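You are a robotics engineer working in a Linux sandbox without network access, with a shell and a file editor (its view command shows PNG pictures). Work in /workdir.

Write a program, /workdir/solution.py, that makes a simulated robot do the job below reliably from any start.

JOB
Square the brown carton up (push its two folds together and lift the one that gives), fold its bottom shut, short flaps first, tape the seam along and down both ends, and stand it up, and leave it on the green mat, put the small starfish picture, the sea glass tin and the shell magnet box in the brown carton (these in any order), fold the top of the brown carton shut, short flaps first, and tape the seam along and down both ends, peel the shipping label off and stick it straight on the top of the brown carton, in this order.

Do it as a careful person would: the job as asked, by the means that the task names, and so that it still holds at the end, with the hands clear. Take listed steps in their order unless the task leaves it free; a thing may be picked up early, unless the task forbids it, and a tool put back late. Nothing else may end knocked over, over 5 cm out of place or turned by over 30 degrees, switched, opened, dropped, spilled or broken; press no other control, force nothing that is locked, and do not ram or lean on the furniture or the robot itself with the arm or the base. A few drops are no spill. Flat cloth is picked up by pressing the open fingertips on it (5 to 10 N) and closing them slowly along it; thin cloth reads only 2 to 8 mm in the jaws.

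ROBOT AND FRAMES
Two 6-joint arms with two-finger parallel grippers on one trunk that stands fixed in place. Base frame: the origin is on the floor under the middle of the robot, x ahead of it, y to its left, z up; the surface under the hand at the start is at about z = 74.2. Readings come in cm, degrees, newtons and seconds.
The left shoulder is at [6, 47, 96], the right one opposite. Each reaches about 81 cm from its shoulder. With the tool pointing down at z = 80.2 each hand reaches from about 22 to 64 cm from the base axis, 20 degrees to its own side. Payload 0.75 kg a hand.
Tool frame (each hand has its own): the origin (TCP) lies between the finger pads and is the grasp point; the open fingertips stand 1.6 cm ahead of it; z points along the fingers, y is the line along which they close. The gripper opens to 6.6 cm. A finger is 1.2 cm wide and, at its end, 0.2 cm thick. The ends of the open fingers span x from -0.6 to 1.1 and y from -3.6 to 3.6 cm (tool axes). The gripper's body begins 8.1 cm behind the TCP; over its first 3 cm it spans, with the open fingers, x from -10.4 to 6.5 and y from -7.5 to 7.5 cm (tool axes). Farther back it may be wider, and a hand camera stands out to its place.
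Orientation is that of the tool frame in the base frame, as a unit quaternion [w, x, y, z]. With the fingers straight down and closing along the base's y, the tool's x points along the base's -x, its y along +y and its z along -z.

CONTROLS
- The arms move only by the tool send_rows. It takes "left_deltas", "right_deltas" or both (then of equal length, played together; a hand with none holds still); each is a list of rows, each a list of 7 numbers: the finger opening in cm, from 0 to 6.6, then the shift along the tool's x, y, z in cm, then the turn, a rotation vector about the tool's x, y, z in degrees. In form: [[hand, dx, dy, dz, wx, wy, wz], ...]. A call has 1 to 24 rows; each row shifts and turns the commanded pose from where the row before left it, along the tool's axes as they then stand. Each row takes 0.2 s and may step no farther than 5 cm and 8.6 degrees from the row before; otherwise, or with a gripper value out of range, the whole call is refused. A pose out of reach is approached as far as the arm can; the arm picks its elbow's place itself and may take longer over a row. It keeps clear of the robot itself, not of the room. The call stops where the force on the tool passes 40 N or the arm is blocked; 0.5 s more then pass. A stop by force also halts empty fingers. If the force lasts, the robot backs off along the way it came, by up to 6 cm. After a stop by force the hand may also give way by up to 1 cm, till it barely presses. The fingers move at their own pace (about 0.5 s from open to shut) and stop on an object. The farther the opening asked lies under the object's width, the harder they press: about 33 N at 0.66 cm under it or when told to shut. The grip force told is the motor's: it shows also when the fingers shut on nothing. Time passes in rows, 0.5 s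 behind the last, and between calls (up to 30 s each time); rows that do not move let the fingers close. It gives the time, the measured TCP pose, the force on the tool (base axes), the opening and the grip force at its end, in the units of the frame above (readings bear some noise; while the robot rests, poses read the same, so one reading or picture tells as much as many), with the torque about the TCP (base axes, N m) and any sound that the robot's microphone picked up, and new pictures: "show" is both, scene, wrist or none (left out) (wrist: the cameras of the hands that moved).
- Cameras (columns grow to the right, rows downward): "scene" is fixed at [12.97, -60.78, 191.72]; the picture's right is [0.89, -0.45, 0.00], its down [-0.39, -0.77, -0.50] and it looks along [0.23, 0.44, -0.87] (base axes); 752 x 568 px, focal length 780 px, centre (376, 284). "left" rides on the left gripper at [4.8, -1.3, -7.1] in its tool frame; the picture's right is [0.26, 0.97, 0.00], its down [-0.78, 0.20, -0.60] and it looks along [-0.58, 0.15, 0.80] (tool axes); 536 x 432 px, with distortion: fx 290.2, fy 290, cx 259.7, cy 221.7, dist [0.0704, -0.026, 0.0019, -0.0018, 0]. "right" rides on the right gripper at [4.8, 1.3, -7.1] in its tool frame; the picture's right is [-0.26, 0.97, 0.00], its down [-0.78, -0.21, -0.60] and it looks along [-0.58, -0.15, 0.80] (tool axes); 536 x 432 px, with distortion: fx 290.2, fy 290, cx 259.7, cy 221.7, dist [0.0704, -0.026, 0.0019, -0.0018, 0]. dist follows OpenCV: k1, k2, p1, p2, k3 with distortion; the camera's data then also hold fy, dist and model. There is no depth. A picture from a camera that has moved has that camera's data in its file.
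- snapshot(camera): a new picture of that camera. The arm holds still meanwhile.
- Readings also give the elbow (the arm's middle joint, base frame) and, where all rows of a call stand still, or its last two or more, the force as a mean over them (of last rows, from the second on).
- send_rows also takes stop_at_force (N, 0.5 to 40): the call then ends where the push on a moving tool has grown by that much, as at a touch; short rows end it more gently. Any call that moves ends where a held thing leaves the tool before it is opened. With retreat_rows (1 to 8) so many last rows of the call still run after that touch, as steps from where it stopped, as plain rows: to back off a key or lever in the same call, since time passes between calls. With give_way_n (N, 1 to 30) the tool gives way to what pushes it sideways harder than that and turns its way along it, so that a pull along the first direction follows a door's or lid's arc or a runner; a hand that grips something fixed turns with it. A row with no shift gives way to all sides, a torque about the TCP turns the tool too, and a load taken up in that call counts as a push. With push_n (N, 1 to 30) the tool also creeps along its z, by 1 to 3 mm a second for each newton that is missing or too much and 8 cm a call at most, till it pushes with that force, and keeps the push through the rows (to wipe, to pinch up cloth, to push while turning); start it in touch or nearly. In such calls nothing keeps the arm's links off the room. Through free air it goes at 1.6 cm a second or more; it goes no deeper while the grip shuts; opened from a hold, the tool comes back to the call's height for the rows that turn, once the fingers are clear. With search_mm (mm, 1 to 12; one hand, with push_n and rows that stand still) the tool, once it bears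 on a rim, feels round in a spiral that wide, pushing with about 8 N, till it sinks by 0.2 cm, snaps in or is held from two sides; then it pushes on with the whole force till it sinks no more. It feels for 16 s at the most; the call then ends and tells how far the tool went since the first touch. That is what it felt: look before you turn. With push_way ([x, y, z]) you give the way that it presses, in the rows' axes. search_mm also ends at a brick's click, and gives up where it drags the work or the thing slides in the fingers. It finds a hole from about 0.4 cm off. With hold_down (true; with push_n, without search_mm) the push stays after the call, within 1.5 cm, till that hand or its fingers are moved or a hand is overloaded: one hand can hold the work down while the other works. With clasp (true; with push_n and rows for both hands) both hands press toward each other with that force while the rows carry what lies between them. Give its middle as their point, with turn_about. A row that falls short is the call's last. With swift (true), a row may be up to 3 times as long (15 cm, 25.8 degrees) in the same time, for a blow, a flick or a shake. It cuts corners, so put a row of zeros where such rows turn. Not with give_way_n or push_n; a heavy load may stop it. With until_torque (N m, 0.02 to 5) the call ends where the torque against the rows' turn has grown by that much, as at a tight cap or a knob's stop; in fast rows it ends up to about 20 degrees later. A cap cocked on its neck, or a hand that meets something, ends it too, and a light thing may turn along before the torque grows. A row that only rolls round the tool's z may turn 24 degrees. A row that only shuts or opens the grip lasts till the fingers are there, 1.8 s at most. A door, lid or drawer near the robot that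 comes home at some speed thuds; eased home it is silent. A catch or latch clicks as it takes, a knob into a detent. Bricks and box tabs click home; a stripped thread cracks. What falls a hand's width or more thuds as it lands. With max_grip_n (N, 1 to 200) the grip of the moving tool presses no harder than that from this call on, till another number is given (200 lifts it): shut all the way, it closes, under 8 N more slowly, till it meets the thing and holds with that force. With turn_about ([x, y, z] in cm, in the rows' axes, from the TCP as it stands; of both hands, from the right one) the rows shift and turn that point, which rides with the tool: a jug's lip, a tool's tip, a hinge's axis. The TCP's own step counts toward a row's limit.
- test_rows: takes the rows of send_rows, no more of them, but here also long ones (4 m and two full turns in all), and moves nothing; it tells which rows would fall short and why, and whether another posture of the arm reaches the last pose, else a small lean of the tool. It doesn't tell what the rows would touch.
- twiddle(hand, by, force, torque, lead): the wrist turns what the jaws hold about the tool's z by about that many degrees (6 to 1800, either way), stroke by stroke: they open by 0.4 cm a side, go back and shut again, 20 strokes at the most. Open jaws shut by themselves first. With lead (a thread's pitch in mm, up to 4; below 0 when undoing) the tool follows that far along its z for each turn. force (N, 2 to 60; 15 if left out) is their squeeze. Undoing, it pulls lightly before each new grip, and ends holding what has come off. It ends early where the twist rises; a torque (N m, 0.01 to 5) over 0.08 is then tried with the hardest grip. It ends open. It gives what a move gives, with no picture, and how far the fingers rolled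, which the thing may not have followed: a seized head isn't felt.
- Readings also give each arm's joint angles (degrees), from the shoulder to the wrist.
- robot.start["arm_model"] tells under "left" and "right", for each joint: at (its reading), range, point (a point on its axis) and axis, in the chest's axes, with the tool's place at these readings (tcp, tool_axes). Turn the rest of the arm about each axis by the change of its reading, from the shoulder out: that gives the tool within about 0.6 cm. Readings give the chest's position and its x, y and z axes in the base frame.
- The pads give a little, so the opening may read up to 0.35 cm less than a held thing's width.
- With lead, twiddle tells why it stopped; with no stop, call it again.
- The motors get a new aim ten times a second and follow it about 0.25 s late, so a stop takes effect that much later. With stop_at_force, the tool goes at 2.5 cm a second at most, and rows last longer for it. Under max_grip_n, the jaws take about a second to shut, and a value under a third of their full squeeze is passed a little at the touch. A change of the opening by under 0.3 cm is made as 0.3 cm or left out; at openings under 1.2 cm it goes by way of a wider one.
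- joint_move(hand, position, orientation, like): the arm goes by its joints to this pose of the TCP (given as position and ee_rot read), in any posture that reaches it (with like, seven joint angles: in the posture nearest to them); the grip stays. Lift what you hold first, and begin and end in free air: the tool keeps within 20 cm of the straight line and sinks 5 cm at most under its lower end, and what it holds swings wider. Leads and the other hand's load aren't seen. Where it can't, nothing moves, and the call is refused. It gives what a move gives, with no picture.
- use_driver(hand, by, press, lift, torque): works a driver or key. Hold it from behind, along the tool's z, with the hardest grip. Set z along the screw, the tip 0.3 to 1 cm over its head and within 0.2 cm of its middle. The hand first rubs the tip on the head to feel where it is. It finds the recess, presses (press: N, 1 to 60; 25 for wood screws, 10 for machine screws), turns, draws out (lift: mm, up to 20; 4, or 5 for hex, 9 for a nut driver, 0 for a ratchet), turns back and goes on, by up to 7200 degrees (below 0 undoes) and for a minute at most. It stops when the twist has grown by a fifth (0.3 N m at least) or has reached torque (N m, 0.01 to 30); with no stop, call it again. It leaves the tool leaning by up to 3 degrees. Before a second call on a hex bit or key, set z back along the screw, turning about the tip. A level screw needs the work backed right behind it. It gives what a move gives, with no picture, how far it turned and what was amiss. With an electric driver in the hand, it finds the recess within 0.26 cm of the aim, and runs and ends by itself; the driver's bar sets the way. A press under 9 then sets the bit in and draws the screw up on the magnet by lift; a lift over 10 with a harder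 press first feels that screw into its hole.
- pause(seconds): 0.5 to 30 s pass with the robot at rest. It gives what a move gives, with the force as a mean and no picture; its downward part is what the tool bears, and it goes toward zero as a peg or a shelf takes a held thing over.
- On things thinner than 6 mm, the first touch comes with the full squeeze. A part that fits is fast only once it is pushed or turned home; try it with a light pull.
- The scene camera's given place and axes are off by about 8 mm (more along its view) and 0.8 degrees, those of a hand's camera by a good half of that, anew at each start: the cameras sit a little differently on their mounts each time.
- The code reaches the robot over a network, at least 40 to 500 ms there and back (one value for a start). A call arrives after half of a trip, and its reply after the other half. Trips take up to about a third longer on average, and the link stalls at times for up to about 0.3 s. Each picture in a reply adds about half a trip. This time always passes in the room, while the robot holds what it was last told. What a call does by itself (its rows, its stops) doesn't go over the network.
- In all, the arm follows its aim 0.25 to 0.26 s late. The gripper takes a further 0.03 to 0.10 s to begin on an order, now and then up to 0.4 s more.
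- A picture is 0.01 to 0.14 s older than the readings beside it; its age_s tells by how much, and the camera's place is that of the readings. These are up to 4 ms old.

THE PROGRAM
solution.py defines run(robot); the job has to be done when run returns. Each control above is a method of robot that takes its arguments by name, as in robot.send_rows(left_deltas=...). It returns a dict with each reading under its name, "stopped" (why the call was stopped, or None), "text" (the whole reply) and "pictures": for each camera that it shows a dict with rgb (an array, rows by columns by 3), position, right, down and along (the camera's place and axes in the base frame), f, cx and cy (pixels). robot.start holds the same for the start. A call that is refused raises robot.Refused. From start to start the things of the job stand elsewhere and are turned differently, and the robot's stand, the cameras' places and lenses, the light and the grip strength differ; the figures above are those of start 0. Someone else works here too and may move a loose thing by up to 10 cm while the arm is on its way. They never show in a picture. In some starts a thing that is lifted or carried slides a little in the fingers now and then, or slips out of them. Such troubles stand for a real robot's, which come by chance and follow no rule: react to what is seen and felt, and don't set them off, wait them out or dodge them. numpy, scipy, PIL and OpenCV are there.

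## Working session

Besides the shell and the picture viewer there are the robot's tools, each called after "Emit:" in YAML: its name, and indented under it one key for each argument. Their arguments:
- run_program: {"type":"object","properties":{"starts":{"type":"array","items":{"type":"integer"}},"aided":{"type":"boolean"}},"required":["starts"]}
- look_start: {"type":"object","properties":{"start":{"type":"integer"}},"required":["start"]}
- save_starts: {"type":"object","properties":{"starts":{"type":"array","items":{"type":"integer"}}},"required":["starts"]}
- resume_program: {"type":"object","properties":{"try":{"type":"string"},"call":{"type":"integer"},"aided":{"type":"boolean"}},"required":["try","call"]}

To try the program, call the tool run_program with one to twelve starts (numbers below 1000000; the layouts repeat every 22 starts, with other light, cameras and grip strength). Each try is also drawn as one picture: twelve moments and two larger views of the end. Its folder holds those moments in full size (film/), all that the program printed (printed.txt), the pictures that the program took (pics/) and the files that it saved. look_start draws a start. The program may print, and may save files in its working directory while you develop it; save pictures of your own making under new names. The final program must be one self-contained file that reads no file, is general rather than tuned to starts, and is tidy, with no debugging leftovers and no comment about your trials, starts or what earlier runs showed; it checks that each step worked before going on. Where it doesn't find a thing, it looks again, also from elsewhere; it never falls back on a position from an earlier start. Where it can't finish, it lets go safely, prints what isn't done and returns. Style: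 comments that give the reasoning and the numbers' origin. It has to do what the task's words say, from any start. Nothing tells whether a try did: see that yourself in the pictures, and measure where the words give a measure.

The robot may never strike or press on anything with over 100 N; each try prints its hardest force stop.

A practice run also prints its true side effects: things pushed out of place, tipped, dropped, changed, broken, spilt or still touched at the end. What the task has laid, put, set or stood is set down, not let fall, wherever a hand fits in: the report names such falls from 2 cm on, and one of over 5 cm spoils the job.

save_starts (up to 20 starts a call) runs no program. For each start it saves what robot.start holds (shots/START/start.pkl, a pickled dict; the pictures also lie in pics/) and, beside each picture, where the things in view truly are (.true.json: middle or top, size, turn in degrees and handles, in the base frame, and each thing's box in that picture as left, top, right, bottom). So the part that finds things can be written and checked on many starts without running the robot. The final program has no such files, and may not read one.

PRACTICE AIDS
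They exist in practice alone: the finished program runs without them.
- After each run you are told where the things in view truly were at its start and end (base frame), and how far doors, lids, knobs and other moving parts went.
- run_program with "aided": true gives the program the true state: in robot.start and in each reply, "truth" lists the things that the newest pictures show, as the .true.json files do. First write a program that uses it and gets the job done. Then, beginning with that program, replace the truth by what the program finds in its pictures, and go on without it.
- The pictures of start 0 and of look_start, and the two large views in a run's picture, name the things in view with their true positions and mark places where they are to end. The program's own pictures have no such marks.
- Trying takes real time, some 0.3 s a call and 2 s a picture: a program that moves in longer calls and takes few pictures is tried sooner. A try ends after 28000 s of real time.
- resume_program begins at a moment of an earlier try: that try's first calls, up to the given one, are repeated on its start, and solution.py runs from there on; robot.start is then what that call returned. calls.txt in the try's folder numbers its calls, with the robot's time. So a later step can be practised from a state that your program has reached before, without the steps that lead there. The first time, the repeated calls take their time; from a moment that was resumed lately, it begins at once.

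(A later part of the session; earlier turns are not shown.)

```bash
cd /workdir; cat src/a_geom.py src/b_arm.py
```

```text
import functools

import cv2
import numpy as np
from scipy.spatial.transform import Rotation

# ----------------------------------------------------------------------------
# Geometry.  Lengths are in cm, angles in degrees, poses are 4 x 4 matrices.
# ----------------------------------------------------------------------------
X, Y, Z = np.eye(3)
SIGNS = np.array([(a, b, c) for a in (-1, 1) for b in (-1, 1) for c in (-1, 1)])
inv = np.linalg.inv
norm = np.linalg.norm


class Trouble(Exception):
    """A step did not work."""


class Shortfall(Trouble):
    """An arm did not get where it was sent."""


class Slipped(Trouble):
    """A hand has lost what it held."""


def vec(*a):
    return np.array(a, float)


def unit(v):
    return np.asarray(v, float) / norm(v)


def cos(deg):
    return np.cos(np.radians(deg))


def sin(deg):
    return np.sin(np.radians(deg))


def wrap(deg, period=360):
    return (deg + period / 2) % period - period / 2


def heading(v):
    return np.degrees(np.arctan2(v[1], v[0]))


def rot(axis, deg):
    return rot_exp(unit(axis) * deg)


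def rot_exp(w):
    return cv2.Rodrigues(np.radians(np.asarray(w, float)))[0]


def rot_log(R):
    return np.degrees(Rotation.from_matrix(R).as_rotvec())


def axes(z, x=None, y=None):
    """The rotation with this z axis and with x (or y) as near to the given one as can be."""
    z = unit(z)
    x = unit(np.cross(y, z)) if x is None else unit(x - z * (x @ z))
    return np.column_stack([x, np.cross(z, x), z])


def pose(p=(0, 0, 0), R=np.eye(3)):
    M = np.eye(4)
    M[:3, :3], M[:3, 3] = R, p
    return M


def place(M, p):
    return np.asarray(p, float) @ M[:3, :3].T + M[:3, 3]


def level_pose(x, y, turn, z=0.0):
    return pose((x, y, z), rot(Z, turn))


def block(M, half):
    return place(M, SIGNS * half)


def shifted(M, d):
    return pose(M[:3, 3] + d, M[:3, :3])


def blend(A, B, t):
    return pose(A[:3, 3] * (1 - t) + B[:3, 3] * t, A[:3, :3] @ rot_exp(rot_log(A[:3, :3].T @ B[:3, :3]) * t))


def steps_between(A, B, step, turn):
    far, angle = norm(A[:3, 3] - B[:3, 3]), norm(rot_log(A[:3, :3].T @ B[:3, :3]))
    return int(max(1, np.ceil(far / step), np.ceil(angle / turn)))


def densify(paths, step, turn):
    """Fill in poses along paths of equal length, which stay in time with each other."""
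    out = [[] for _ in paths]
    for i in range(len(paths[0]) - 1):
        n = max(steps_between(p[i], p[i + 1], step, turn) for p in paths)
        for o, p in zip(out, paths):
            o += [blend(p[i], p[i + 1], k / n) for k in range(1, n + 1)]
    return out


def solve(misses, start, scale, rounds=8):
    """Gauss-Newton: the numbers that make the misses least, where misses far over scale count little."""
    p = vec(*start)
    for _ in range(rounds):
        now = misses(p)
        slopes = np.array([(misses(p + d) - now) / 1e-5 for d in 1e-5 * np.eye(len(p))])
        weighted = slopes / (1 + (now / scale) ** 2)
        p = p - np.linalg.solve(weighted @ slopes.T + 1e-9 * np.eye(len(p)), weighted @ now)
    return p


# ----------------------------------------------------------------------------
# The arms: kinematics, collision model and a planner for moves in free air.
# Link lengths and ranges are those of robot.start["arm_model"].
# ----------------------------------------------------------------------------
TABLE = 74.0
LINKS = (((0, 0, 0), Z), ((0, 0, 0), Y), ((6, 0, 30), Y), ((0, 0, 20), Z), ((0, 0, 10), Y), ((0, 0, 10.5), Z))
LOW, HIGH = vec(-175, -104, 2, -175, -105, -175), vec(175, 70, 178, 175, 126, 175)
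SLACK = -2.5  # a path may pass a limit by so many degrees; the hand then stays up to 2 cm off it
SWEEP = vec(1, 1, 0.8, 0.35, 0.4, 0.25)  # about the cm that the hand sweeps for a degree of each joint
GIVE = vec(0.33, 0.2, 0.22, 0.6, 0.3, 2.5)  # degrees that each joint yields to a N m (lag against torque read)
TIP = vec(0.25, 0, 1.6)  # middle of the fingertips, tool frame
PLINTH = (pose((-10, 0, 70)), vec(26, 70, 14))  # the robot's own platform


PARK = vec(-60, -15, 125, 0, 55, 0)  # beside the table, out of the scene camera's way


def tip_at(p, R):
    return pose(p - R @ TIP, R)


def pointing(toward, tilt, x):
    """Tool axes with the fingers tipped from straight down toward a level direction, and the camera's side at x."""
    return axes(toward * sin(tilt) - Z * cos(tilt), x=x)


class Arm:
    def __init__(self, name):
        self.name = name
        self.side = 1 if name == "left" else -1
        self.shoulder = vec(6, 47 * self.side, 96)
        self.signs = vec(-1, 1, 1, -1, 1, -1) if name == "left" else np.ones(6)
        self.camera = pose((4.8, -1.26 * self.side, -7.14),
                           axes((-0.577, 0.153 * self.side, 0.802), x=vec(0.256 * self.side, 0.967, 0)))
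        self.adjust(np.zeros(16))
        self.q = self.q_read = self.read = self.motors = self.told = self.sent = self.force = None
        self.width = self.grip = 6.6
        self.lean, self.trim = np.zeros(6), np.zeros(6)  # see command()
        self.push = np.zeros(3)  # force to exert, base axes
        self.carry()

    def carry(self, least=-1.0, balls=(), weight=0.0, balance=TIP, point=TIP):
        """Say what the hand holds (tool frame): the opening under which it is lost, its shape as balls
        (x, y, z, radius), its weight and where that acts, and the point that works on other things.
        """
        self.least, self.load = least, np.reshape(balls, (-1, 4))
        self.weight, self.balance, self.point = weight, balance, point

    def adjust(self, errors):
        """Take on the calibration: what the joints' zeros, the shoulder and the camera's seat are off by."""
        self.zero = errors[:6]
        self.base = pose(self.shoulder + errors[6:9], rot_exp((*errors[9:11], 0)))
        self.mount = pose(errors[11:14], rot_exp((*errors[14:], 0))) @ self.camera

    def take_reading(self, reply):
        w, x, y, z = reply[self.name + "_ee_rot"]
        self.told = pose(reply[self.name + "_position"], Rotation.from_quat([x, y, z, w]).as_matrix())
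        self.motors = np.delete(np.array(reply[self.name + "_joint angles"], float), 2)  # the third never turns
        self.q_read = self.motors + self.zero
        self.read = self.fk(self.q_read)
        self.force = np.array(reply[self.name + "_wrist_force"], float)
        self.width = reply[self.name + "_gripper_width"]

    @property
    def aim(self):
        return self.fk(self.q)

    def frames(self, Q):
        """Origins and axes of the six joints and of the tool, for each row of joint angles."""
        A = np.radians(np.atleast_2d(Q) * self.signs)
        p, R, out = np.tile(self.base[:3, 3], (len(A), 1)), np.tile(self.base[:3, :3], (len(A), 1, 1)), []
        for k, (offset, axis) in enumerate(LINKS):
            p = p + R @ vec(*offset)
            R = R @ Rotation.from_rotvec(A[:, k:k + 1] * axis).as_matrix()
            out.append((p, R))
        return out + [(p + 9.5 * R[:, :, 2], R)]

    def fk(self, q):
        p, R = self.frames(q)[-1]
        return pose(p[0], R[0])

    def ik(self, M):
        """Both elbow-up solutions (wrist flipped or not), and the reach that is left over."""
        M = inv(self.base) @ M
        w = M[:3, 3] - 20 * M[:3, 2]
        upper, fore, kink = np.hypot(6, 30), 30.0, heading((30, 6))
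        d = np.clip(norm(w), 5, upper + fore - 1e-3)
        waist = heading(w)
        bend = np.degrees(np.arccos((d * d - upper ** 2 - fore ** 2) / (2 * upper * fore)))
        lift = np.degrees(np.arccos((d * d + upper ** 2 - fore ** 2) / (2 * upper * d)))
        shoulder, elbow = heading((w[2], norm(w[:2]))) - lift - kink, bend + kink
        W = (rot(Z, waist) @ rot(Y, shoulder + elbow)).T @ M[:3, :3]
        a, b, c = heading(W[:2, 2]), np.degrees(np.arccos(np.clip(W[2, 2], -1, 1))), heading((-W[2, 0], W[2, 1]))
        wrists = ((a, b, c), (wrap(a + 180), -b, wrap(c + 180)))
        return [vec(waist, shoulder, elbow, *t) * self.signs for t in wrists], upper + fore - norm(w)

    def lag(self):
        """How far the working point is short of its aim."""
        return place(self.aim, self.point) - place(self.read, self.point)

    def reaching(self, point):
        """The easiest pose with the fingertips at a point: tipped away from the shoulder, short of a straight wrist."""
        away = (point - self.shoulder) * (1, 1, 0)
        return tip_at(point, pointing(unit(away), np.interp(norm(away), (32, 54), (3, 25)), -away))

    def follow(self, q, path):
        """Joint angles along the path, from q on, and their least margin to a limit in degrees."""
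        Q, margin = [], np.inf
        for M in path:
            options, spare = self.ik(M)
            q = min((q + wrap(s - q) for s in options), key=lambda s: np.abs(s - q).sum())
            margin = min(margin, (q - self.zero - LOW).min(), (HIGH - q + self.zero).min(), 5 * spare)
            Q.append(q)
        return np.clip(Q, LOW + self.zero + 1, HIGH + self.zero - 1), margin

    def leads_into(self, path):
        """Whether the hand is at the start of a path, in a posture that keeps all of it in range."""
        near = steps_between(self.aim, path[0], 3, 12) == 1
        return near and self.follow(self.q, densify([[self.aim] + path], 1, 3)[0])[1] >= SLACK

    def posture(self, path):
        """Joint angles along a path in the wrist posture that keeps all of it in range, and their margin."""
        dense = [path[0]] + densify([path], 3, 6)[0]
        options = [self.follow(q, dense) for q in self.ik(path[0])[0]]
        return max(options, key=lambda o: 100 * min(o[1], 8) - np.abs((o[0][0] - self.q) * SWEEP).sum())

    def room(self, path, boxes):
        """The least room in cm to obstacles, to joint limits and to a straight wrist; the fingers may touch the table."""
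        Q, margin = self.posture(path)
        return min(margin / 4, np.abs(Q[:, 4]).min() / 7, self.clearance(Q, boxes, fingers=False).min())

    def roomiest(self, paths, boxes, enough):
        """The first path that has room enough, or else the one with the most."""
        rooms = []
        for path in paths:
            rooms.append(self.room(path, boxes))
            if rooms[-1] >= enough:
                break
        return paths[int(np.argmax(rooms))]

    def command(self, q):
        """The pose to send so that the joints come to rest at q.

        Each joint stays behind its command by its friction, on the side that it last moved to, and
        the shoulder also sags with the arm's weight.  The figures are a fit to the joint readings
        after free moves; uncorrected they come to 2 cm at full reach.  trim holds the remainder.
        """
        self.lean = np.clip(self.lean + (q - self.q) / 0.2, -1, 1)
        self.q = q
        f = self.frames(q)
        out = [(f[k][0][0] - self.shoulder) @ f[0][1][0, :, 0] for k in (2, 4, 6)]
        weight = vec(0.091, 0.1, 0.042) @ out  # N m at the shoulder, from elbow, wrist and tool
        friction = vec(0.12, 0.52 + 0.055 * weight, 0.36, 0.18, 0.2, 0.2)
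        sag = vec(0, 0.145 * weight - 0.45, 0.1, 0, 0, 0)
        at = f[6][0][0] + np.array([self.point, self.balance]) @ f[6][1][0].T
        forces = np.array([self.push, self.weight * Z])
        torque = [(R[0] @ axis) @ np.cross(at - p[0], forces).sum(0) / 100 for (p, R), (_, axis) in zip(f, LINKS)]
        motors = q - self.zero + self.lean * friction - sag + self.trim + GIVE * self.signs * torque
        return pose(self.shoulder) @ inv(self.base) @ self.fk(motors)

    def balls(self, Q):
        """Centres and radii of balls that cover fingers, gripper, cameras, load and links."""
        w = self.grip / 2
        hand = [(x, s * (w + y), z, r) for s in (-1, 1)
                for x, y, z, r in ((0.25, 0.2, 1, 0.7), (0, 0.7, -1.5, 1.2), (0, 1.3, -5, 2))]
        hand += [(0, y, -10.3, 2.6) for y in (-5, 0, 5)]
        hand += [(-7.6, 0, -10.6, 3.2), (-4, 0, -12, 2.5), (4.8, 0, -8.8, 2.4), (0, 0, -14.5, 3.6), (0, 0, -20, 4)]
        hand = np.vstack([hand, self.load])
        f = self.frames(Q)
        centres, radii = [f[6][0][:, None] + np.einsum("nij,kj->nki", f[6][1], hand[:, :3])], list(hand[:, 3])
        for a, b, shares, r in ((2, 4, (0, 0.2, 0.4, 0.6, 0.8), 4), (1, 2, (0.4, 0.7), 5)):
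            centres.append(np.stack([f[a][0] * (1 - t) + f[b][0] * t for t in shares], 1))
            radii += [r] * len(shares)
        return np.concatenate(centres, 1), np.array(radii)

    def shape(self):
        """Corners of convex parts that cover the arm as it stands: the two fingers first."""
        f = [pose(p[0], R[0]) for p, R in self.frames(self.q_read)]
        fingers = [np.vstack([block(f[6] @ pose((0.25, s * (self.width / 2 + 0.15), 1.5)), (1.0, 0.4, 0.3)),
                              block(f[6] @ pose((0, s * (self.width / 2 + 1.5), -6)), (2.8, 2.0, 0.1))]) for s in (-1, 1)]
        hand = [block(f[6] @ pose((x, 0, z)), half) for x, z, half in
                ((0, -9.5, (3.5, 8, 3.5)), (-2, -11.5, (9.5, 3.5, 4)), (0, -18, (4, 4.5, 6)))]
        return fingers + hand + [np.vstack([block(f[a], 4.5), block(f[b], 5.5)]) for a, b in ((4, 2), (2, 1))]

    def clearance(self, Q, boxes, other=None, fingers=True):
        """Free space round the arm for each row of joint angles; boxes are (pose, half sizes)."""
        P, r = self.balls(Q)
        free = (P[..., 2] - TABLE - r)[:, 0 if fingers else 6:].min(1)
        base = (pose(self.shoulder - Z * 6), vec(9, 9, 10))
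        for M, half in [PLINTH, base] + boxes:
            e = np.abs((P - M[:3, 3]) @ M[:3, :3]) - half
            gaps = norm(np.maximum(e, 0), axis=-1) + np.minimum(e.max(-1), 0) - r
            free = np.minimum(free, gaps[:, :-2 if M is base[0] else None].min(1))  # the upper arm sits on the base
        # From about 0.15 N m on, a load swivels between the fingers: that counts as an obstacle too.
        twist = np.cross(self.balance, self.frames(Q)[-1][1][:, 2])[:, 1] * self.weight
        free = np.minimum(free, 15 - np.abs(twist))
        if other:
            C, s = other.balls(other.q_read)
            free = np.minimum(free, (norm(P[:, :, None] - C[0], axis=-1) - r[:, None] - s).min((1, 2)) - 1.5)
        return free


def joint_line(corners, step):
    out = [corners[0][None]]
    for a, b in zip(corners, corners[1:]):
        out.append(np.linspace(a, b, int(np.abs((b - a) * SWEEP).sum() / step) + 2)[1:])
    return np.vstack(out)


def plan(start, goal, clearance, margin=3.0):
    """Corners of a short joint path that keeps the margin, except close to its two ends."""
    ends, rng = clearance(np.array([start, goal])), np.random.default_rng(0)

    def keeps_clear(Q):
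        allowed = [c - 0.3 + 0.12 * np.abs((Q - q) * SWEEP).sum(1) for c, q in zip(ends, (start, goal))]
        return clearance(Q) >= np.minimum(margin, np.minimum(*allowed))

    for spread in (0, 6, 12, 24, 48):  # up to two corners, ever farther from the straight line and mostly above it
        aside = rng.normal(size=(150 if spread else 1, 6)) / np.sqrt(SWEEP) - (0, 1, 0, 0, 0, 0)
        vias = np.clip(np.linspace(start, goal, len(aside)) + spread * aside, LOW + 8, HIGH - 8)
        nodes = np.vstack([start, goal, vias[keeps_clear(vias)]])
        is_free = functools.cache(lambda a, b: keeps_clear(joint_line(nodes[[a, b]], 3)).all())
        lengths = norm((nodes[:, None] - nodes) * SWEEP, axis=-1)
        lengths += 3 * (lengths > 0)  # what a corner costs
        for index in np.argsort(lengths[0][:, None] + lengths + lengths[1], axis=None):
            a, b = divmod(int(index), len(nodes))
            if is_free(0, a) and is_free(b, 1) and is_free(a, b):
                return list(nodes[list(dict.fromkeys((0, a, b, 1)))])
    raise Trouble("no free way for the arm")


class Mover:
    """Moves both arms to poses in the base frame."""

    def __init__(self, robot):
        self.robot = robot
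        self.left, self.right = self.arms = Arm("left"), Arm("right")
        self.heard = ""  # the sounds since a step last cleared this
        self.take(robot.start)
        for arm in self.arms:
            arm.q = arm.q_read

    def take(self, reply):
        self.reply = reply
        self.heard += "".join(line for line in reply.get("text", "").splitlines() if line.startswith("heard"))
        for arm in self.arms:
            arm.take_reading(reply)

    def other(self, arm):
        return self.left if arm is self.right else self.right

    def obstacles(self):
        return []

    def jump(self, arm, q):
        """Go straight to joint angles, by the joints.  False if the robot refuses that."""
        sent = arm.command(q)
        x, y, z, w = Rotation.from_matrix(sent[:3, :3]).as_quat().tolist()
        try:
            self.take(self.robot.joint_move(hand=arm.name, position=sent[:3, 3].tolist(), orientation=[w, x, y, z],
                                            like=np.insert(q - arm.zero, 2, 0).tolist()))
        except self.robot.Refused:
            return False
        arm.sent = sent
        return True

    def anchor(self, arm):
        """Rows are relative, so the commanded pose has to be known: a joint move in place sets it."""
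        arm.trim, arm.sent = np.zeros(6), arm.told
        self.jump(arm, arm.q_read)

    def play(self, tracks, push=None, **options):
        """Play joint paths of equal length, {arm: rows of joint angles}; push ramps to {arm: force}."""
        arms, done, count = list(tracks), 0, len(next(iter(tracks.values())))
        ramps = {arm: np.linspace(arm.push, force, count + 1)[1:] for arm, force in (push or {}).items()}
        while done < count:
            rows, index = {arm: [] for arm in arms}, []
            for k in range(done, count):
                if len(index) > 21:  # a call takes 24 rows, and a step may have to be split in three
                    break
                for arm, ramp in ramps.items():
                    arm.push = ramp[k]
                split = densify([[arm.sent, arm.command(tracks[arm][k])] for arm in arms], 4.9, 8.4)
                for arm, poses in zip(arms, split):
                    for M in poses:
                        D, arm.sent = inv(arm.sent) @ M, M
                        rows[arm].append([float(arm.grip), *D[:3, 3].tolist(), *rot_log(D[:3, :3]).tolist()])
                index += [k] * len(split[0])
            self.take(self.robot.send_rows(**{arm.name + "_deltas": rows[arm] for arm in arms}, **options))
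            done, stopped = index[-1] + 1, self.reply["stopped"]
            if stopped:  # that makes the measured pose the commanded one, also for a hand that was holding still
                for arm in self.arms:
                    arm.q, arm.sent = arm.q_read if arm in arms else arm.q, arm.told
                holding = {arm: arm.push for arm in self.arms if arm not in arms and arm.push.any()}
                if holding and "held thing left" in stopped:
                    self.press(holding)
            for arm in arms:
                if arm.width < arm.least:
                    arm.carry()
                    arm.push = 0 * Z
                    raise Slipped("the %s hand lost its hold" % arm.name)
            if stopped:
                if "held thing left" not in stopped:
                    raise (Shortfall if "blocked" in stopped else Trouble)("the arm was stopped: " + stopped)
                # That stop also comes when card slides out from between open fingers, which does no harm.
                done = int(np.argmin(sum(np.abs((tracks[arm][:done] - arm.q) * SWEEP).sum(1) for arm in arms))) + 1
                done = min(max(done, index[0] + 1), count - 1) if index[0] < count - 1 else count
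            elif "out of reach" in self.reply["text"]:
                goals = {arm: tracks[arm][done - 1] for arm in arms}
                for arm in arms:
                    self.anchor(arm)
                if any(steps_between(arm.read, arm.fk(q), 3, 12) > 1 or np.abs(arm.q - q).max() > 45 for arm, q in goals.items()):
                    raise Shortfall("a pose was out of reach")
                for arm, q in goals.items():
                    arm.q = q

    def go(self, paths, step=2.0, turn=6.0, **options):
        """Straight moves through {arm: pose or list of poses}; step and turn are those of one row."""
        lists = [[arm.aim] + (p if isinstance(p, list) else [p]) for arm, p in paths.items()]
        tracks = {}
        for arm, path in zip(paths, densify(lists, step, turn)):
            tracks[arm], margin = arm.follow(arm.q, path)
            if margin < SLACK:
                raise Trouble("the path is out of the %s arm's range" % arm.name)
        self.play(tracks, **options)

    def nudge(self, arm, d, step=1.0):
        self.go({arm: shifted(arm.aim, d)}, step)

    def settle(self, *arms, within=0.2):
        """In free air: take out what the readings show to be left of the lag."""
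        for _ in range(3):
            off = [arm for arm in arms if norm(arm.read[:3, 3] - arm.aim[:3, 3]) > within]
            if not off:
                break
            for arm in off:
                miss = arm.q - arm.q_read
                arm.trim = np.clip(arm.trim + miss, -3, 3)
                arm.lean = np.clip(arm.lean + miss / 0.4, -1, 1)
            self.play({arm: [arm.q] * 2 for arm in off})

    def press(self, forces, rows=5, **options):
        self.play({arm: np.array([arm.q] * rows) for arm in forces}, forces, **options)

    def feel(self, arm, way, reach):
        """Step along a way till the hand falls behind, and leave the aim at the touch.  False if nothing is there.

        The forces read are mostly friction; 5 mm of lag are about 2 N.
        """
        first, lags = arm.aim, []
        for gone in np.arange(0.8, reach, 0.35):
            self.go({arm: shifted(first, way * gone)}, 0.2)
            lags.append(arm.lag() @ way)
            if lags[-1] > min(lags[-4:]) + 0.5:
                arm.q = arm.follow(arm.q, [shifted(first, way * (gone - lags[-1] + min(lags[-4:])))])[0][0]
                return True
        return False

    def let_up(self, *arms):
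        """End a push before the hands move on, or they would drag what they pressed."""
        self.go({arm: shifted(arm.aim, -0.8 * unit(arm.push)) for arm in arms}, 0.3, push={arm: 0 * Z for arm in arms})

    def set_grip(self, width, *arms, **options):
        for arm in arms:
            arm.grip = width
        self.play({arm: np.array([arm.q] * 3) for arm in arms}, **options)

    def travel(self, arm, goal, then=(), grip=None):
        """Go round all obstacles to joint angles, or to a pose in a posture that suits the poses to come."""
        if goal.ndim == 2:
            (goal, *_), margin = arm.posture([goal] + list(then))
            if margin < SLACK:
                raise Trouble("the path is out of the %s arm's range" % arm.name)
        arm.grip, arm.trim, boxes = arm.grip if grip is None else grip, arm.trim / 2, self.obstacles()
        for last_try in (False, False, True):
            corners = plan(arm.q, goal, lambda Q: arm.clearance(Q, boxes, self.other(arm)))
            try:
                return self.trace(arm, corners)
            except Shortfall:
                if last_try:
                    raise

    def trace(self, arm, corners):
        """Follow straight lines between joint angles."""
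        rows, step = [], 2 if arm.weight > 2 else 3.5  # far out, the shoulder cannot lift a load fast
        for leg in zip(corners, corners[1:]):
            Q = joint_line(leg, 0.6)
            p, R = arm.frames(Q)[-1]
            straight, last = np.nonzero(np.abs(Q[:, 4]) < 12)[0], 0
            for k in range(1, len(Q)):
                if len(straight) and k == straight[0] + 1:  # rows cannot steer a wrist that is nearly straight
                    self.play({arm: rows + [Q[k - 1]]})
                    rows, last = [], straight[-1] if self.jump(arm, Q[straight[-1]]) else k - 1
                if k > last and (k == len(Q) - 1 or np.trace(R[last].T @ R[k + 1]) < 1 + 2 * cos(7.3)
                                 or norm(p[k + 1] - p[last]) > step or np.abs(Q[k + 1] - Q[last]).max() > 9):
                    rows, last = rows + [Q[k]], k
        self.play({arm: rows or [corners[-1]]})

    def approach(self, paths, grip):
        """Bring the hands to the first poses of {arm: path}."""
        for arm, path in paths.items():
            self.travel(arm, path[0], path[1:], grip)
        self.settle(*paths)

    def park(self, *arms):
        for arm in arms:
            if np.abs(arm.q - PARK).max() > 5:
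                self.travel(arm, PARK)
```

```bash
cd /workdir; cat src/c_view.py src/d_things.py src/e_calib.py
```

```text
# ----------------------------------------------------------------------------
# Pictures: colour maps, and the fit of a painted model to them.
# ----------------------------------------------------------------------------
def ramp(value, low, high):
    return np.clip((value - low) / (high - low), 0, 1)


def tones(log):
    """Log colour as brightness, at half weight because shadows change it, and two ratios that they do not."""
    return log.mean(-1) / 2, log[..., 0] - log[..., 1], log[..., 2] - log[..., 1]


class View:
    """A picture, straightened to that of a pinhole camera, and the camera's pose."""

    def __init__(self, picture):
        f = picture["f"]
        self.K = np.array([[f, 0, picture["cx"]], [0, picture.get("fy", f), picture["cy"]], [0, 0, 1]])
        self.rgb = cv2.undistort(np.ascontiguousarray(picture["rgb"]), self.K, vec(*picture.get("dist", [0] * 5)))
        self.pose = pose(picture["position"], axes(picture["along"], x=vec(*picture["right"])))
        self.clear = cv2.erode(np.float32(self.rgb.max(2) > 0), np.ones((7, 7)), borderValue=0)
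        log = np.log(cv2.GaussianBlur(self.rgb.astype(np.float32), (0, 0), 0.7) + 8)
        self.shade, self.redness, self.blueness = _, red, blue = tones(log)
        # The cameras' colour casts move the ratios by under 0.1.
        self.card = ramp(red - blue, 0.2, 0.4)  # carton 0.55, tape 1.0, table and paper under 0.2
        self.paper = 1 - self.card
        self.orange = ramp(red - blue, 0.7, 0.9)
        self.blue = ramp(blue - red, 0.3, 0.5) * ramp(blue, 0.1, 0.18)  # the gun's hub and handle
        green = ramp(-red - blue, 0.2, 0.45) * ramp(-blue, 0.02, 0.07)
        self.green = cv2.morphologyEx(green, cv2.MORPH_CLOSE, np.ones((5, 5)))  # across the mat's grid lines
        self.mat = np.maximum(self.green, self.card / 2)  # under the carton there may or may not be mat

    def hide(self, shapes):
        """Leave out what these parts of the robot may cover, except where it has a thing's colour."""
        coloured = np.maximum.reduce([self.card, self.green, self.blue]) > 0.5
        self.clear *= (self.paint([(corners, 1) for corners in shapes]) == 0) | coloured

    def pixels(self, points):
        c = place(inv(self.pose), points) @ self.K.T
        return c[..., :2] / np.maximum(c[..., 2:], 0.1)

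    def at_level(self, pixels, z):
        pixels = np.asarray(pixels, float)
        rays = np.concatenate([pixels, np.ones_like(pixels[..., :1])], -1) @ (self.pose[:3, :3] @ inv(self.K)).T
        return self.pose[:3, 3] + rays * (z - self.pose[2, 3]) / np.minimum(rays[..., 2:], -1e-3)

    def sample(self, image, points, border=cv2.BORDER_CONSTANT):
        uv = self.pixels(points).astype(np.float32).reshape(-1, points.shape[-2], 2)
        out = cv2.remap(image, uv[..., 0], uv[..., 1], cv2.INTER_LINEAR, borderMode=border)
        return out.reshape(points.shape[:-1] + image.shape[2:])

    def outline(self, corners):
        """The convex outline in pixels of a set of corners, without what lies behind the camera."""
        depth = (corners - self.pose[:3, 3]) @ self.pose[:3, 2] - 3
        if depth.min() < 0:
            i, k = np.nonzero((depth[:, None] > 0) & (depth < 0))
            cuts = corners[i] + (corners[k] - corners[i]) * (depth[i] / (depth[i] - depth[k]))[:, None]
            corners = np.vstack([corners[depth > 0], cuts])
        return cv2.convexHull(self.pixels(corners).astype(np.float32))[:, 0] if len(corners) else np.zeros((1, 2))

    def paint(self, parts, corner=(0, 0), size=None, scale=1.0):
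        """The number of the last of the parts, (corners, number), that covers each pixel of a window."""
        image = np.zeros(size or self.clear.shape, np.uint8)
        for corners, number in parts:
            points = (self.outline(corners) + 0.5 - corner) * scale - 0.5
            cv2.fillPoly(image, [np.round(points * 16).astype(np.int32)], number, shift=4)
        return image

    def search(self, kind, centre, reach, turns, cell, hidden=False):
        """Correlate a thing's pattern with the picture seen from above: the best (x, y, turn) and its score."""
        image = np.dstack([getattr(self, name) for name in kind.maps])
        shown = (self.clear > 0) & np.logical_not(hidden)
        image = np.where(shown[..., None], image, np.median(image[shown], 0)).astype(np.float32)
        pattern, corner = kind.pattern(cell)
        spare, best = int(reach / cell), (None, -np.inf)
        xs, ys = (corner[k] + cell * np.arange(-spare, pattern.shape[1 - k] + spare) for k in (0, 1))
        spots = np.stack(np.meshgrid(xs, ys, [kind.level]), -1)[:, :, 0]
        for turn in turns:
            M = level_pose(*centre[:2], turn)
            seen = cv2.GaussianBlur(self.sample(image, place(M, spots), cv2.BORDER_REPLICATE), (0, 0), 0.2 / cell)
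            gain = cv2.matchTemplate(seen, pattern, cv2.TM_CCOEFF) / ((pattern - pattern.mean((0, 1))) ** 2).sum()
            likeness = cv2.matchTemplate(seen, pattern, cv2.TM_CCOEFF_NORMED) ** 2 + 1e-6
            score = 2 * gain * likeness / (likeness + gain ** 2)  # 1 only for the same pattern at the same contrast
            row, column = np.unravel_index(score.argmax(), score.shape)
            if score.max() > best[1]:
                best = vec(*place(M, cell * vec(column - spare, row - spare, 0))[:2], turn), score.max()
        return best

    def find(self, kind, centre, reach, hidden):
        """The pose of a thing within reach of centre, or None if it is not there or not fully in the picture."""
        rough, _ = self.search(kind, centre, reach, kind.turns, 0.4, hidden)
        fine, self.score = self.search(kind, rough, 1.2, rough[2] + np.arange(-7, 7.1, 1), 0.1, hidden)
        corners = np.vstack([corners for corners, _ in kind.at(level_pose(*fine))])
        if self.score < 0.6 or self.sample(self.clear, corners[None]).mean() < 0.7:
            return None
        return level_pose(*fine)

    def match(self, maps, parts_of, start, spread, levels=(8, 4, 2, 1)):
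        """Fit the numbers of a model, known to about spread, so that its parts 1, 2... cover maps 1, 2...

        Gauss-Newton on blurred pictures, from coarse to fine.  Returns the numbers and the share of
        the model's visible area that agrees with the picture.
        """
        p, spread, shape = vec(*start), vec(*spread), np.array(self.clear.shape[::-1])

        def corners(p):
            return np.clip(self.pixels(np.vstack([c for c, _ in parts_of(p)])), -shape, 2 * shape)

        for level in levels:
            at = corners(p)
            low = np.clip(at.min(0) - 5 * level - 3, 0, shape - 8).astype(int)
            size = np.maximum((np.minimum(at.max(0) + 5 * level + 3, shape) - low) // level, 1).astype(int)
            window = np.s_[low[1]:low[1] + size[1] * level, low[0]:low[0] + size[0] * level]

            def shrink(image):
                return cv2.GaussianBlur(cv2.resize(image, tuple(size), interpolation=cv2.INTER_AREA), (0, 0), 1)

            def painted(p):
                image = self.paint(parts_of(p), low, (3 * size[1], 3 * size[0]), 3 / level)
                return np.array([shrink(np.float32(image == k + 1)) for k in range(len(maps))])

            care = shrink(self.clear[window])
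            seen = np.array([shrink((m * self.clear)[window]) for m in maps]) / np.maximum(care, 0.05)
            nudges = [d / 100 for d in np.diag(spread)]
            nudges = [d * min(100, level / max(norm(corners(p + d) - at, axis=1).mean(), 1e-6)) / 2 for d in nudges]
            for _ in range(8):
                model = painted(p)
                slopes = np.array([((painted(p + d) - painted(p - d)) * care).ravel() / (2 * d.sum()) for d in nudges])
                weight = 0.5 * level ** 2  # at full size this trusts each 15 px of outline to 0.7 px
                step = np.linalg.solve(weight * slopes @ slopes.T + np.diag(spread ** -2),
                                       weight * slopes @ ((seen - model) * care).ravel() + (start - p) / spread ** 2)
                p = p + step
                if (np.abs(step) < 0.2 * np.sum(nudges, 0)).all():
                    break
        self.misfit = float((np.abs(seen - model) * care).sum() * level ** 2)
        return p, float((np.minimum(seen, model) * care).sum() / max((model * care).sum(), 20))


# ----------------------------------------------------------------------------
# The things of the job, as measured in pictures of them.
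# ----------------------------------------------------------------------------
MAT = 74.2  # height of the mat's top
HALF_LONG, HALF_SHORT, HALF_WALL, FLAP, CARD = 11.0, 7.5, 4.8, 7.45, 0.35


def slab(xs, ys, zs):
    return np.array([(x, y, z) for x in xs for y in ys for z in np.atleast_1d(zs)], float)


def drum(x, y, radius, zs):
    return np.array([(x + radius * cos(a), y + radius * sin(a), z) for a in range(0, 360, 15) for z in np.atleast_1d(zs)])


def box(xs, ys, top, M=np.eye(4)):
    """An obstacle that stands on the table: its pose and half sizes."""
    low, high = vec(xs[0], ys[0], TABLE), vec(xs[1], ys[1], top)
    return M @ pose((low + high) / 2), (high - low) / 2


class Kind:
    """A thing's looks: convex parts, each with the values that it has in the named maps of a View.

    Its frame lies on the floor, so z is the height that a part has while the thing is on the table.
    Without maps the values are colours, for a light in which the table reads 150.
    """

    def __init__(self, name, level, parts, boxes=(), maps=None, turns=range(0, 360, 10)):
        self.name, self.level, self.parts, self.boxes, self.turns = name, level, parts, boxes, turns
        self.maps = maps or ("shade", "redness", "blueness")
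        self.values = [v if maps else tones(np.log(vec(*v) / 150)) for _, v in parts]

    def at(self, M):
        return [(place(M, corners), int(np.argmax(v)) + 1) for corners, v in self.parts]

    def pattern(self, cell):
        """The thing from above with a rim of table round it, and the place of the first pixel."""
        corners = np.vstack([c[:, :2] for c, _ in self.parts])
        low, size = corners.min(0) - 0.8, np.round((np.ptp(corners, axis=0) + 1.6) / cell).astype(int) + 1
        image = np.zeros((4 * size[1], 4 * size[0], len(self.maps)), np.float32)
        for (c, _), value in zip(self.parts, self.values):
            outline = cv2.convexHull(np.float32((c[:, :2] - low) / cell * 4 + 1.5))
            cv2.fillPoly(image, [np.round(outline * 16).astype(np.int32)], [float(v) for v in value], shift=4)
        return cv2.GaussianBlur(cv2.resize(image, tuple(size), interpolation=cv2.INTER_AREA), (0, 0), 0.2 / cell), low


WHITE = (205, 200, 198)
GREEN_MAT = Kind("green mat", MAT, [(slab((-15, 15), (-22, 22), MAT), [1])], maps=["mat"], turns=range(-30, 31, 3))
FLAT_CARTON = Kind("carton", 75, [(slab((-18.7, 18.7), (-12.3, 12.3), 75), [1])], maps=["card"], turns=range(-180, 0, 3))
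TIN = Kind("sea glass tin", 77.6, [(drum(0, 0, 2.7, 77.6), WHITE), (drum(0, 0, 2.4, 77.6), (95, 160, 170))],
           [box((-2.7, 2.7), (-2.7, 2.7), 77.6)], turns=[0])
MAGNETS = Kind("shell magnet box", 77.2,
               [(slab((-4, 4), (-2.5, 2.5), 77.2), WHITE), (slab((-4, 4), (-2.5, -1), 77.2), (125, 168, 175)),
                (slab((-3.3, 3.3), (0.5, 1.3), 77.2), (150, 148, 148))], [box((-4, 4), (-2.5, 2.5), 77.2)])
PICTURE = Kind("starfish picture", 76.6,  # sky, sea, surf, sand, the starfish and a piece of glass
               [(slab((-5, 5), ys, 76.6), colour) for ys, colour in (((1.2, 2.6), (185, 198, 205)), (
                   (-0.7, 1.2), (140, 178, 190)), ((-1.8, -0.7), WHITE), ((-2.6, -1.8), (220, 200, 170)))]
               + [(place(level_pose(2.3, 0.1, a), slab((0, 2), (-0.5, 0.5), 76.6)), (205, 175, 140)) for a in range(10, 360, 72)]
               + [(drum(-2.8, -0.7, 0.9, 76.6), (135, 188, 165))],
               [box((-5, 5), (-2.6, 2.6), 77.2)])
# x runs from the handle to the roll; the roll's axis is upright while the gun lies on the table.
GUN = Kind("tape gun", 79, [(slab((-15.35, -2.2), (-2.7, -0.7), (75.8, 77.9)), (1, 0)),
                            (drum(3.9, 0.8, 5.4, (74.6, 79.4)), (0, 1)), (drum(3.9, 0.8, 3.7, 79.6), (1, 0))],
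           [box((-15.5, 0), (-3, -0.4), 78.2), box((6, 15.5), (-6.5, 2), 80)]
           + [box((-5.4, 5.4), (-2.7, 2.7), 80, level_pose(3.9, 0.8, a)) for a in (0, 60, 120)], maps=["blue", "orange"])
# The label on its feeder; its end with the bar code stands free from x = -5.7 to -2.2.
LABEL = Kind("shipping label", 81.5,
             [(slab((-2.2, 8), (-5.7, 5.7), 81.5), (65, 65, 78)), (slab((-5.7, 5.7), (-3.8, 3.8), 81.5), WHITE),
              (slab((-4.4, -2.3), (-2.9, 2.9), 81.5), (135, 133, 131)), (slab((-0.8, 0.3), (-3.1, 3.1), 81.5), (190, 150, 145))],
             [box((-2.4, 8.6), (-6, 6), 81.6), box((-5.7, 0), (-3.8, 3.8), 81.6)])
ITEMS = (PICTURE, MAGNETS, TIN)


class Carton:
    """The carton's state.  Its frame has x along the long walls and z toward the flaps that are worked on.

    It lies on a long wall (flat at skew 2, square at 90), or stands on its top flaps, or on its bottom.
    flaps are the angles of the short (-x, +x) and the long flaps (-y, +y): 0 is straight, 90 is shut.
    """

    def __init__(self, stance, x, y, turn, skew=90, flaps=(0, 0, 0, 0)):
        self.stance, self.x, self.y, self.turn, self.skew, self.flaps = stance, x, y, turn, skew, tuple(flaps)

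    def but(self, **changes):
        return Carton(**{**vars(self), **changes})

    def changed(self, p):
        """With x, y, turn, skew and perhaps the flaps changed by these amounts."""
        flaps = np.add(self.flaps, p[4:]) if len(p) > 4 else self.flaps
        return Carton(self.stance, self.x + p[0], self.y + p[1], self.turn + p[2], self.skew + p[3], flaps)

    def squared(self, skew):
        """Opened to this skew while its lower wall stays where it is."""
        return self.changed((*self.frame[:2, 0] * HALF_SHORT * (cos(skew) - cos(self.skew)), 0, skew - self.skew))

    @property
    def frame(self):
        if self.stance == "lying":
            return level_pose(self.x, self.y, self.turn, MAT + CARD + HALF_SHORT * sin(self.skew)) @ pose(R=rot(X, 90))
        foot = FLAP + 0.15 if self.stance == "on flaps" else CARD / 2
        return level_pose(self.x, self.y, self.turn, MAT + foot + HALF_WALL)

    @property
    def rim(self):
        return self.frame @ pose(Z * HALF_WALL)

    @property
    def top(self):
        """On the shut flaps."""
        return self.frame @ pose(Z * (HALF_WALL + CARD / 2))

    def parts(self):
        across, frame, parts = vec(cos(self.skew), sin(self.skew), 0), self.frame, []
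        sides = [(s * HALF_LONG * X, across * HALF_SHORT, s * np.cross(across, Z)) for s in (-1, 1)]
        sides += [(s * HALF_SHORT * across, X * HALF_LONG, s * Y) for s in (-1, 1)]
        for (middle, along, out), angle in zip(sides, self.flaps):
            spans = [(middle - Z * HALF_WALL, Z * 2 * HALF_WALL, out)]
            spans += [(middle + Z * HALF_WALL, (Z * cos(angle) - out * sin(angle)) * FLAP, out * cos(angle) + Z * sin(angle))]
            spans += [(middle - Z * HALF_WALL, -out * FLAP, -Z) if self.stance == "on bottom" else
                      (middle - Z * HALF_WALL, -Z * FLAP, out)]
            for foot, span, face in spans:
                corners = foot + out * CARD / 2 + (SIGNS + (0, 1, 0)) @ np.array([along, span / 2, face * CARD / 2])
                parts.append((place(frame, corners), 2))
        return parts

    def bounds(self):
        corners = place(inv(self.frame), np.vstack([c for c, _ in self.parts()]))
        low, high = corners.min(0), corners.max(0)
        return self.frame @ pose((low + high) / 2), (high - low) / 2

    def boxes(self):
        """The carton as obstacles; flaps that are spread count by themselves, as a hand may go under them."""
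        boxes = [self.but(flaps=np.maximum(self.flaps, 0)).bounds()]
        for angle, (corners, _) in zip(self.flaps, self.parts()[1::3]):
            edges = (corners[[4, 2, 1]] - corners[0]).T / 2
            if angle < -10:
                boxes.append((pose(corners.mean(0), edges / norm(edges, axis=0)), norm(edges, axis=0)))
        return boxes


# ----------------------------------------------------------------------------
# Calibration.  The hands lie degrees off their readings because the joints'
# zeros are off.  The mat's 2 cm grid shows where a hand's camera truly is, so a
# few pictures of it give those errors, and with them the hands' places to 1 mm.
# ----------------------------------------------------------------------------
ARM_DOUBT = vec(1, 0.5, 0.5, 2.5, 1.8, 2.5, 0.6, 0.3, 0.25, 0.3, 0.3, 0.4, 0.4, 0.25, 0.4, 0.4)  # for Arm.adjust
MAT_DOUBT = vec(2, 2, 1)


def read_grid(view, mat, carton):
    """Rays to the grid's lines, the axis across each line and its place on that axis; None if unclear."""
    shade = cv2.GaussianBlur(np.log(view.rgb[..., 0].astype(np.float32) + 8), (0, 0), 0.8)
    green = cv2.morphologyEx(np.float32(view.green > 0.5), cv2.MORPH_CLOSE, np.ones((9, 9)))
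    slope = cv2.Sobel(shade, -1, 1, 0) + 1j * cv2.Sobel(shade, -1, 0, 1)
    real, imaginary, total = (cv2.GaussianBlur(np.float32(a), (0, 0), 2)
                              for a in ((slope ** 2).real, (slope ** 2).imag, abs(slope) ** 2))
    on_line = (cv2.morphologyEx(shade, cv2.MORPH_TOPHAT, np.ones((7, 7))) > 0.2) & (np.hypot(real, imaginary) > 0.8 * total)
    row, column = np.nonzero(on_line & (cv2.erode(green, np.ones((7, 7))) > 0))
    if len(row) < 500:
        return None
    some = np.linspace(0, len(row) - 1, 1500).astype(int)
    row, column, each = row[some], column[some], np.arange(len(some))
    angle = np.arctan2(imaginary[row, column], real[row, column]) / 2
    rays = np.column_stack([column, row, np.ones(len(row))]) @ inv(view.K).T
    normals = np.cross(rays, np.column_stack([-np.sin(angle), np.cos(angle), 0 * angle]))
    normals /= norm(normals, axis=1)[:, None]

    # The lines' directions give the camera's turn, their spacing its height and their phase its place in a cell.
    top = shifted(mat, MAT * Z)
    guess = inv(top) @ view.pose
    R = guess[:3, :3]
    for scale in (0.1, 0.03):
        across = 1 - np.abs(normals @ R.T)[:, :2].argmin(1)
        R = rot_exp(solve(lambda w: (normals @ (rot_exp(w) @ R).T)[each, 1 - across], np.zeros(3), scale)) @ R
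    down = rays @ R.T
    offsets, heights = down[each, across] / -down[:, 2], guess[2, 3] + np.arange(-2.5, 2.5, 0.04)
    waves = np.array([[np.exp(1j * np.pi * h * offsets[across == k]).sum() for k in (0, 1)] for h in heights])
    best = np.abs(waves).sum(1).argmax()
    first = vec(*(guess[:2, 3] + wrap(-np.angle(waves[best]) / np.pi - guess[:2, 3], 2)), heights[best], 0, 0, 0)

    def camera(p):
        return pose(p[:3], rot_exp(p[3:]) @ R)

    def misses(p):
        at, pixel = on_grid(camera(p), rays, across)
        return wrap(at, 2) / pixel

    fit = solve(misses, first, 1.5, 15)
    good = np.abs(misses(fit)) < 2.5
    if good.mean() < 0.8 or min((across[good] == k).sum() for k in (0, 1)) < 150:
        return None

    # Which cell it is, the edges of mat and carton tell.
    parts, wrong = GREEN_MAT.at(mat) + carton.parts(), {}
    for cell in [(dx, dy, 0) for dx in range(-6, 7, 2) for dy in range(-6, 7, 2)]:
        view.pose = top @ pose(cell) @ camera(fit)
        model = view.paint(parts)
        wrong[cell] = ((((model == 1) != (green > 0)) | (model == 2) & (view.card < 0.5)) * view.clear).sum()
    cell, second = sorted(wrong, key=wrong.get)[:2]
    if wrong[second] < wrong[cell] + 1200:
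        return None
    at, _ = on_grid(pose(cell) @ camera(fit), rays, across)
    return rays[good][::4], across[good][::4], 2 * np.round(at[good][::4] / 2)


def on_grid(camera, rays, across):
    """Where rays meet the mat, on the given axes, and the size of a pixel there."""
    down = rays @ camera[:3, :3].T
    far = -camera[2, 3] / down[:, 2]
    return camera[across, 3] + far * down[np.arange(len(rays)), across], far / 290


def calibrate(arms, sightings, mat):
    """Adjust the arms to sightings, (arm, motors, *read_grid()); returns the mat's pose and those that fit."""
    def apply(p):
        for arm, errors in zip(arms, p[3:].reshape(2, -1)):
            arm.adjust(errors * ARM_DOUBT)
        x, y, turn = p[:3] * MAT_DOUBT
        return mat @ level_pose(x, y, turn)

    def misses(p):
        to_mat, out = inv(shifted(apply(p), MAT * Z)), []
        for arm, motors, rays, across, lines in sightings:
            at, pixel = on_grid(to_mat @ arm.fk(motors + arm.zero) @ arm.mount, rays, across)
            out.append((at - lines) / pixel)
        return out

    while True:
        # A picture's pixels share their errors, so each counts as uncertain by 4 px.
        p = solve(lambda p: np.concatenate([np.concatenate(misses(p)) / 4, p]), np.zeros(35), 5, 5)
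        rough = [np.abs(m).mean() for m in misses(p)]
        if max(rough) < 1.6 or len(sightings) < 4:
            return apply(p), sightings
        sightings = [s for s, r in zip(sightings, rough) if r < max(rough)]
```

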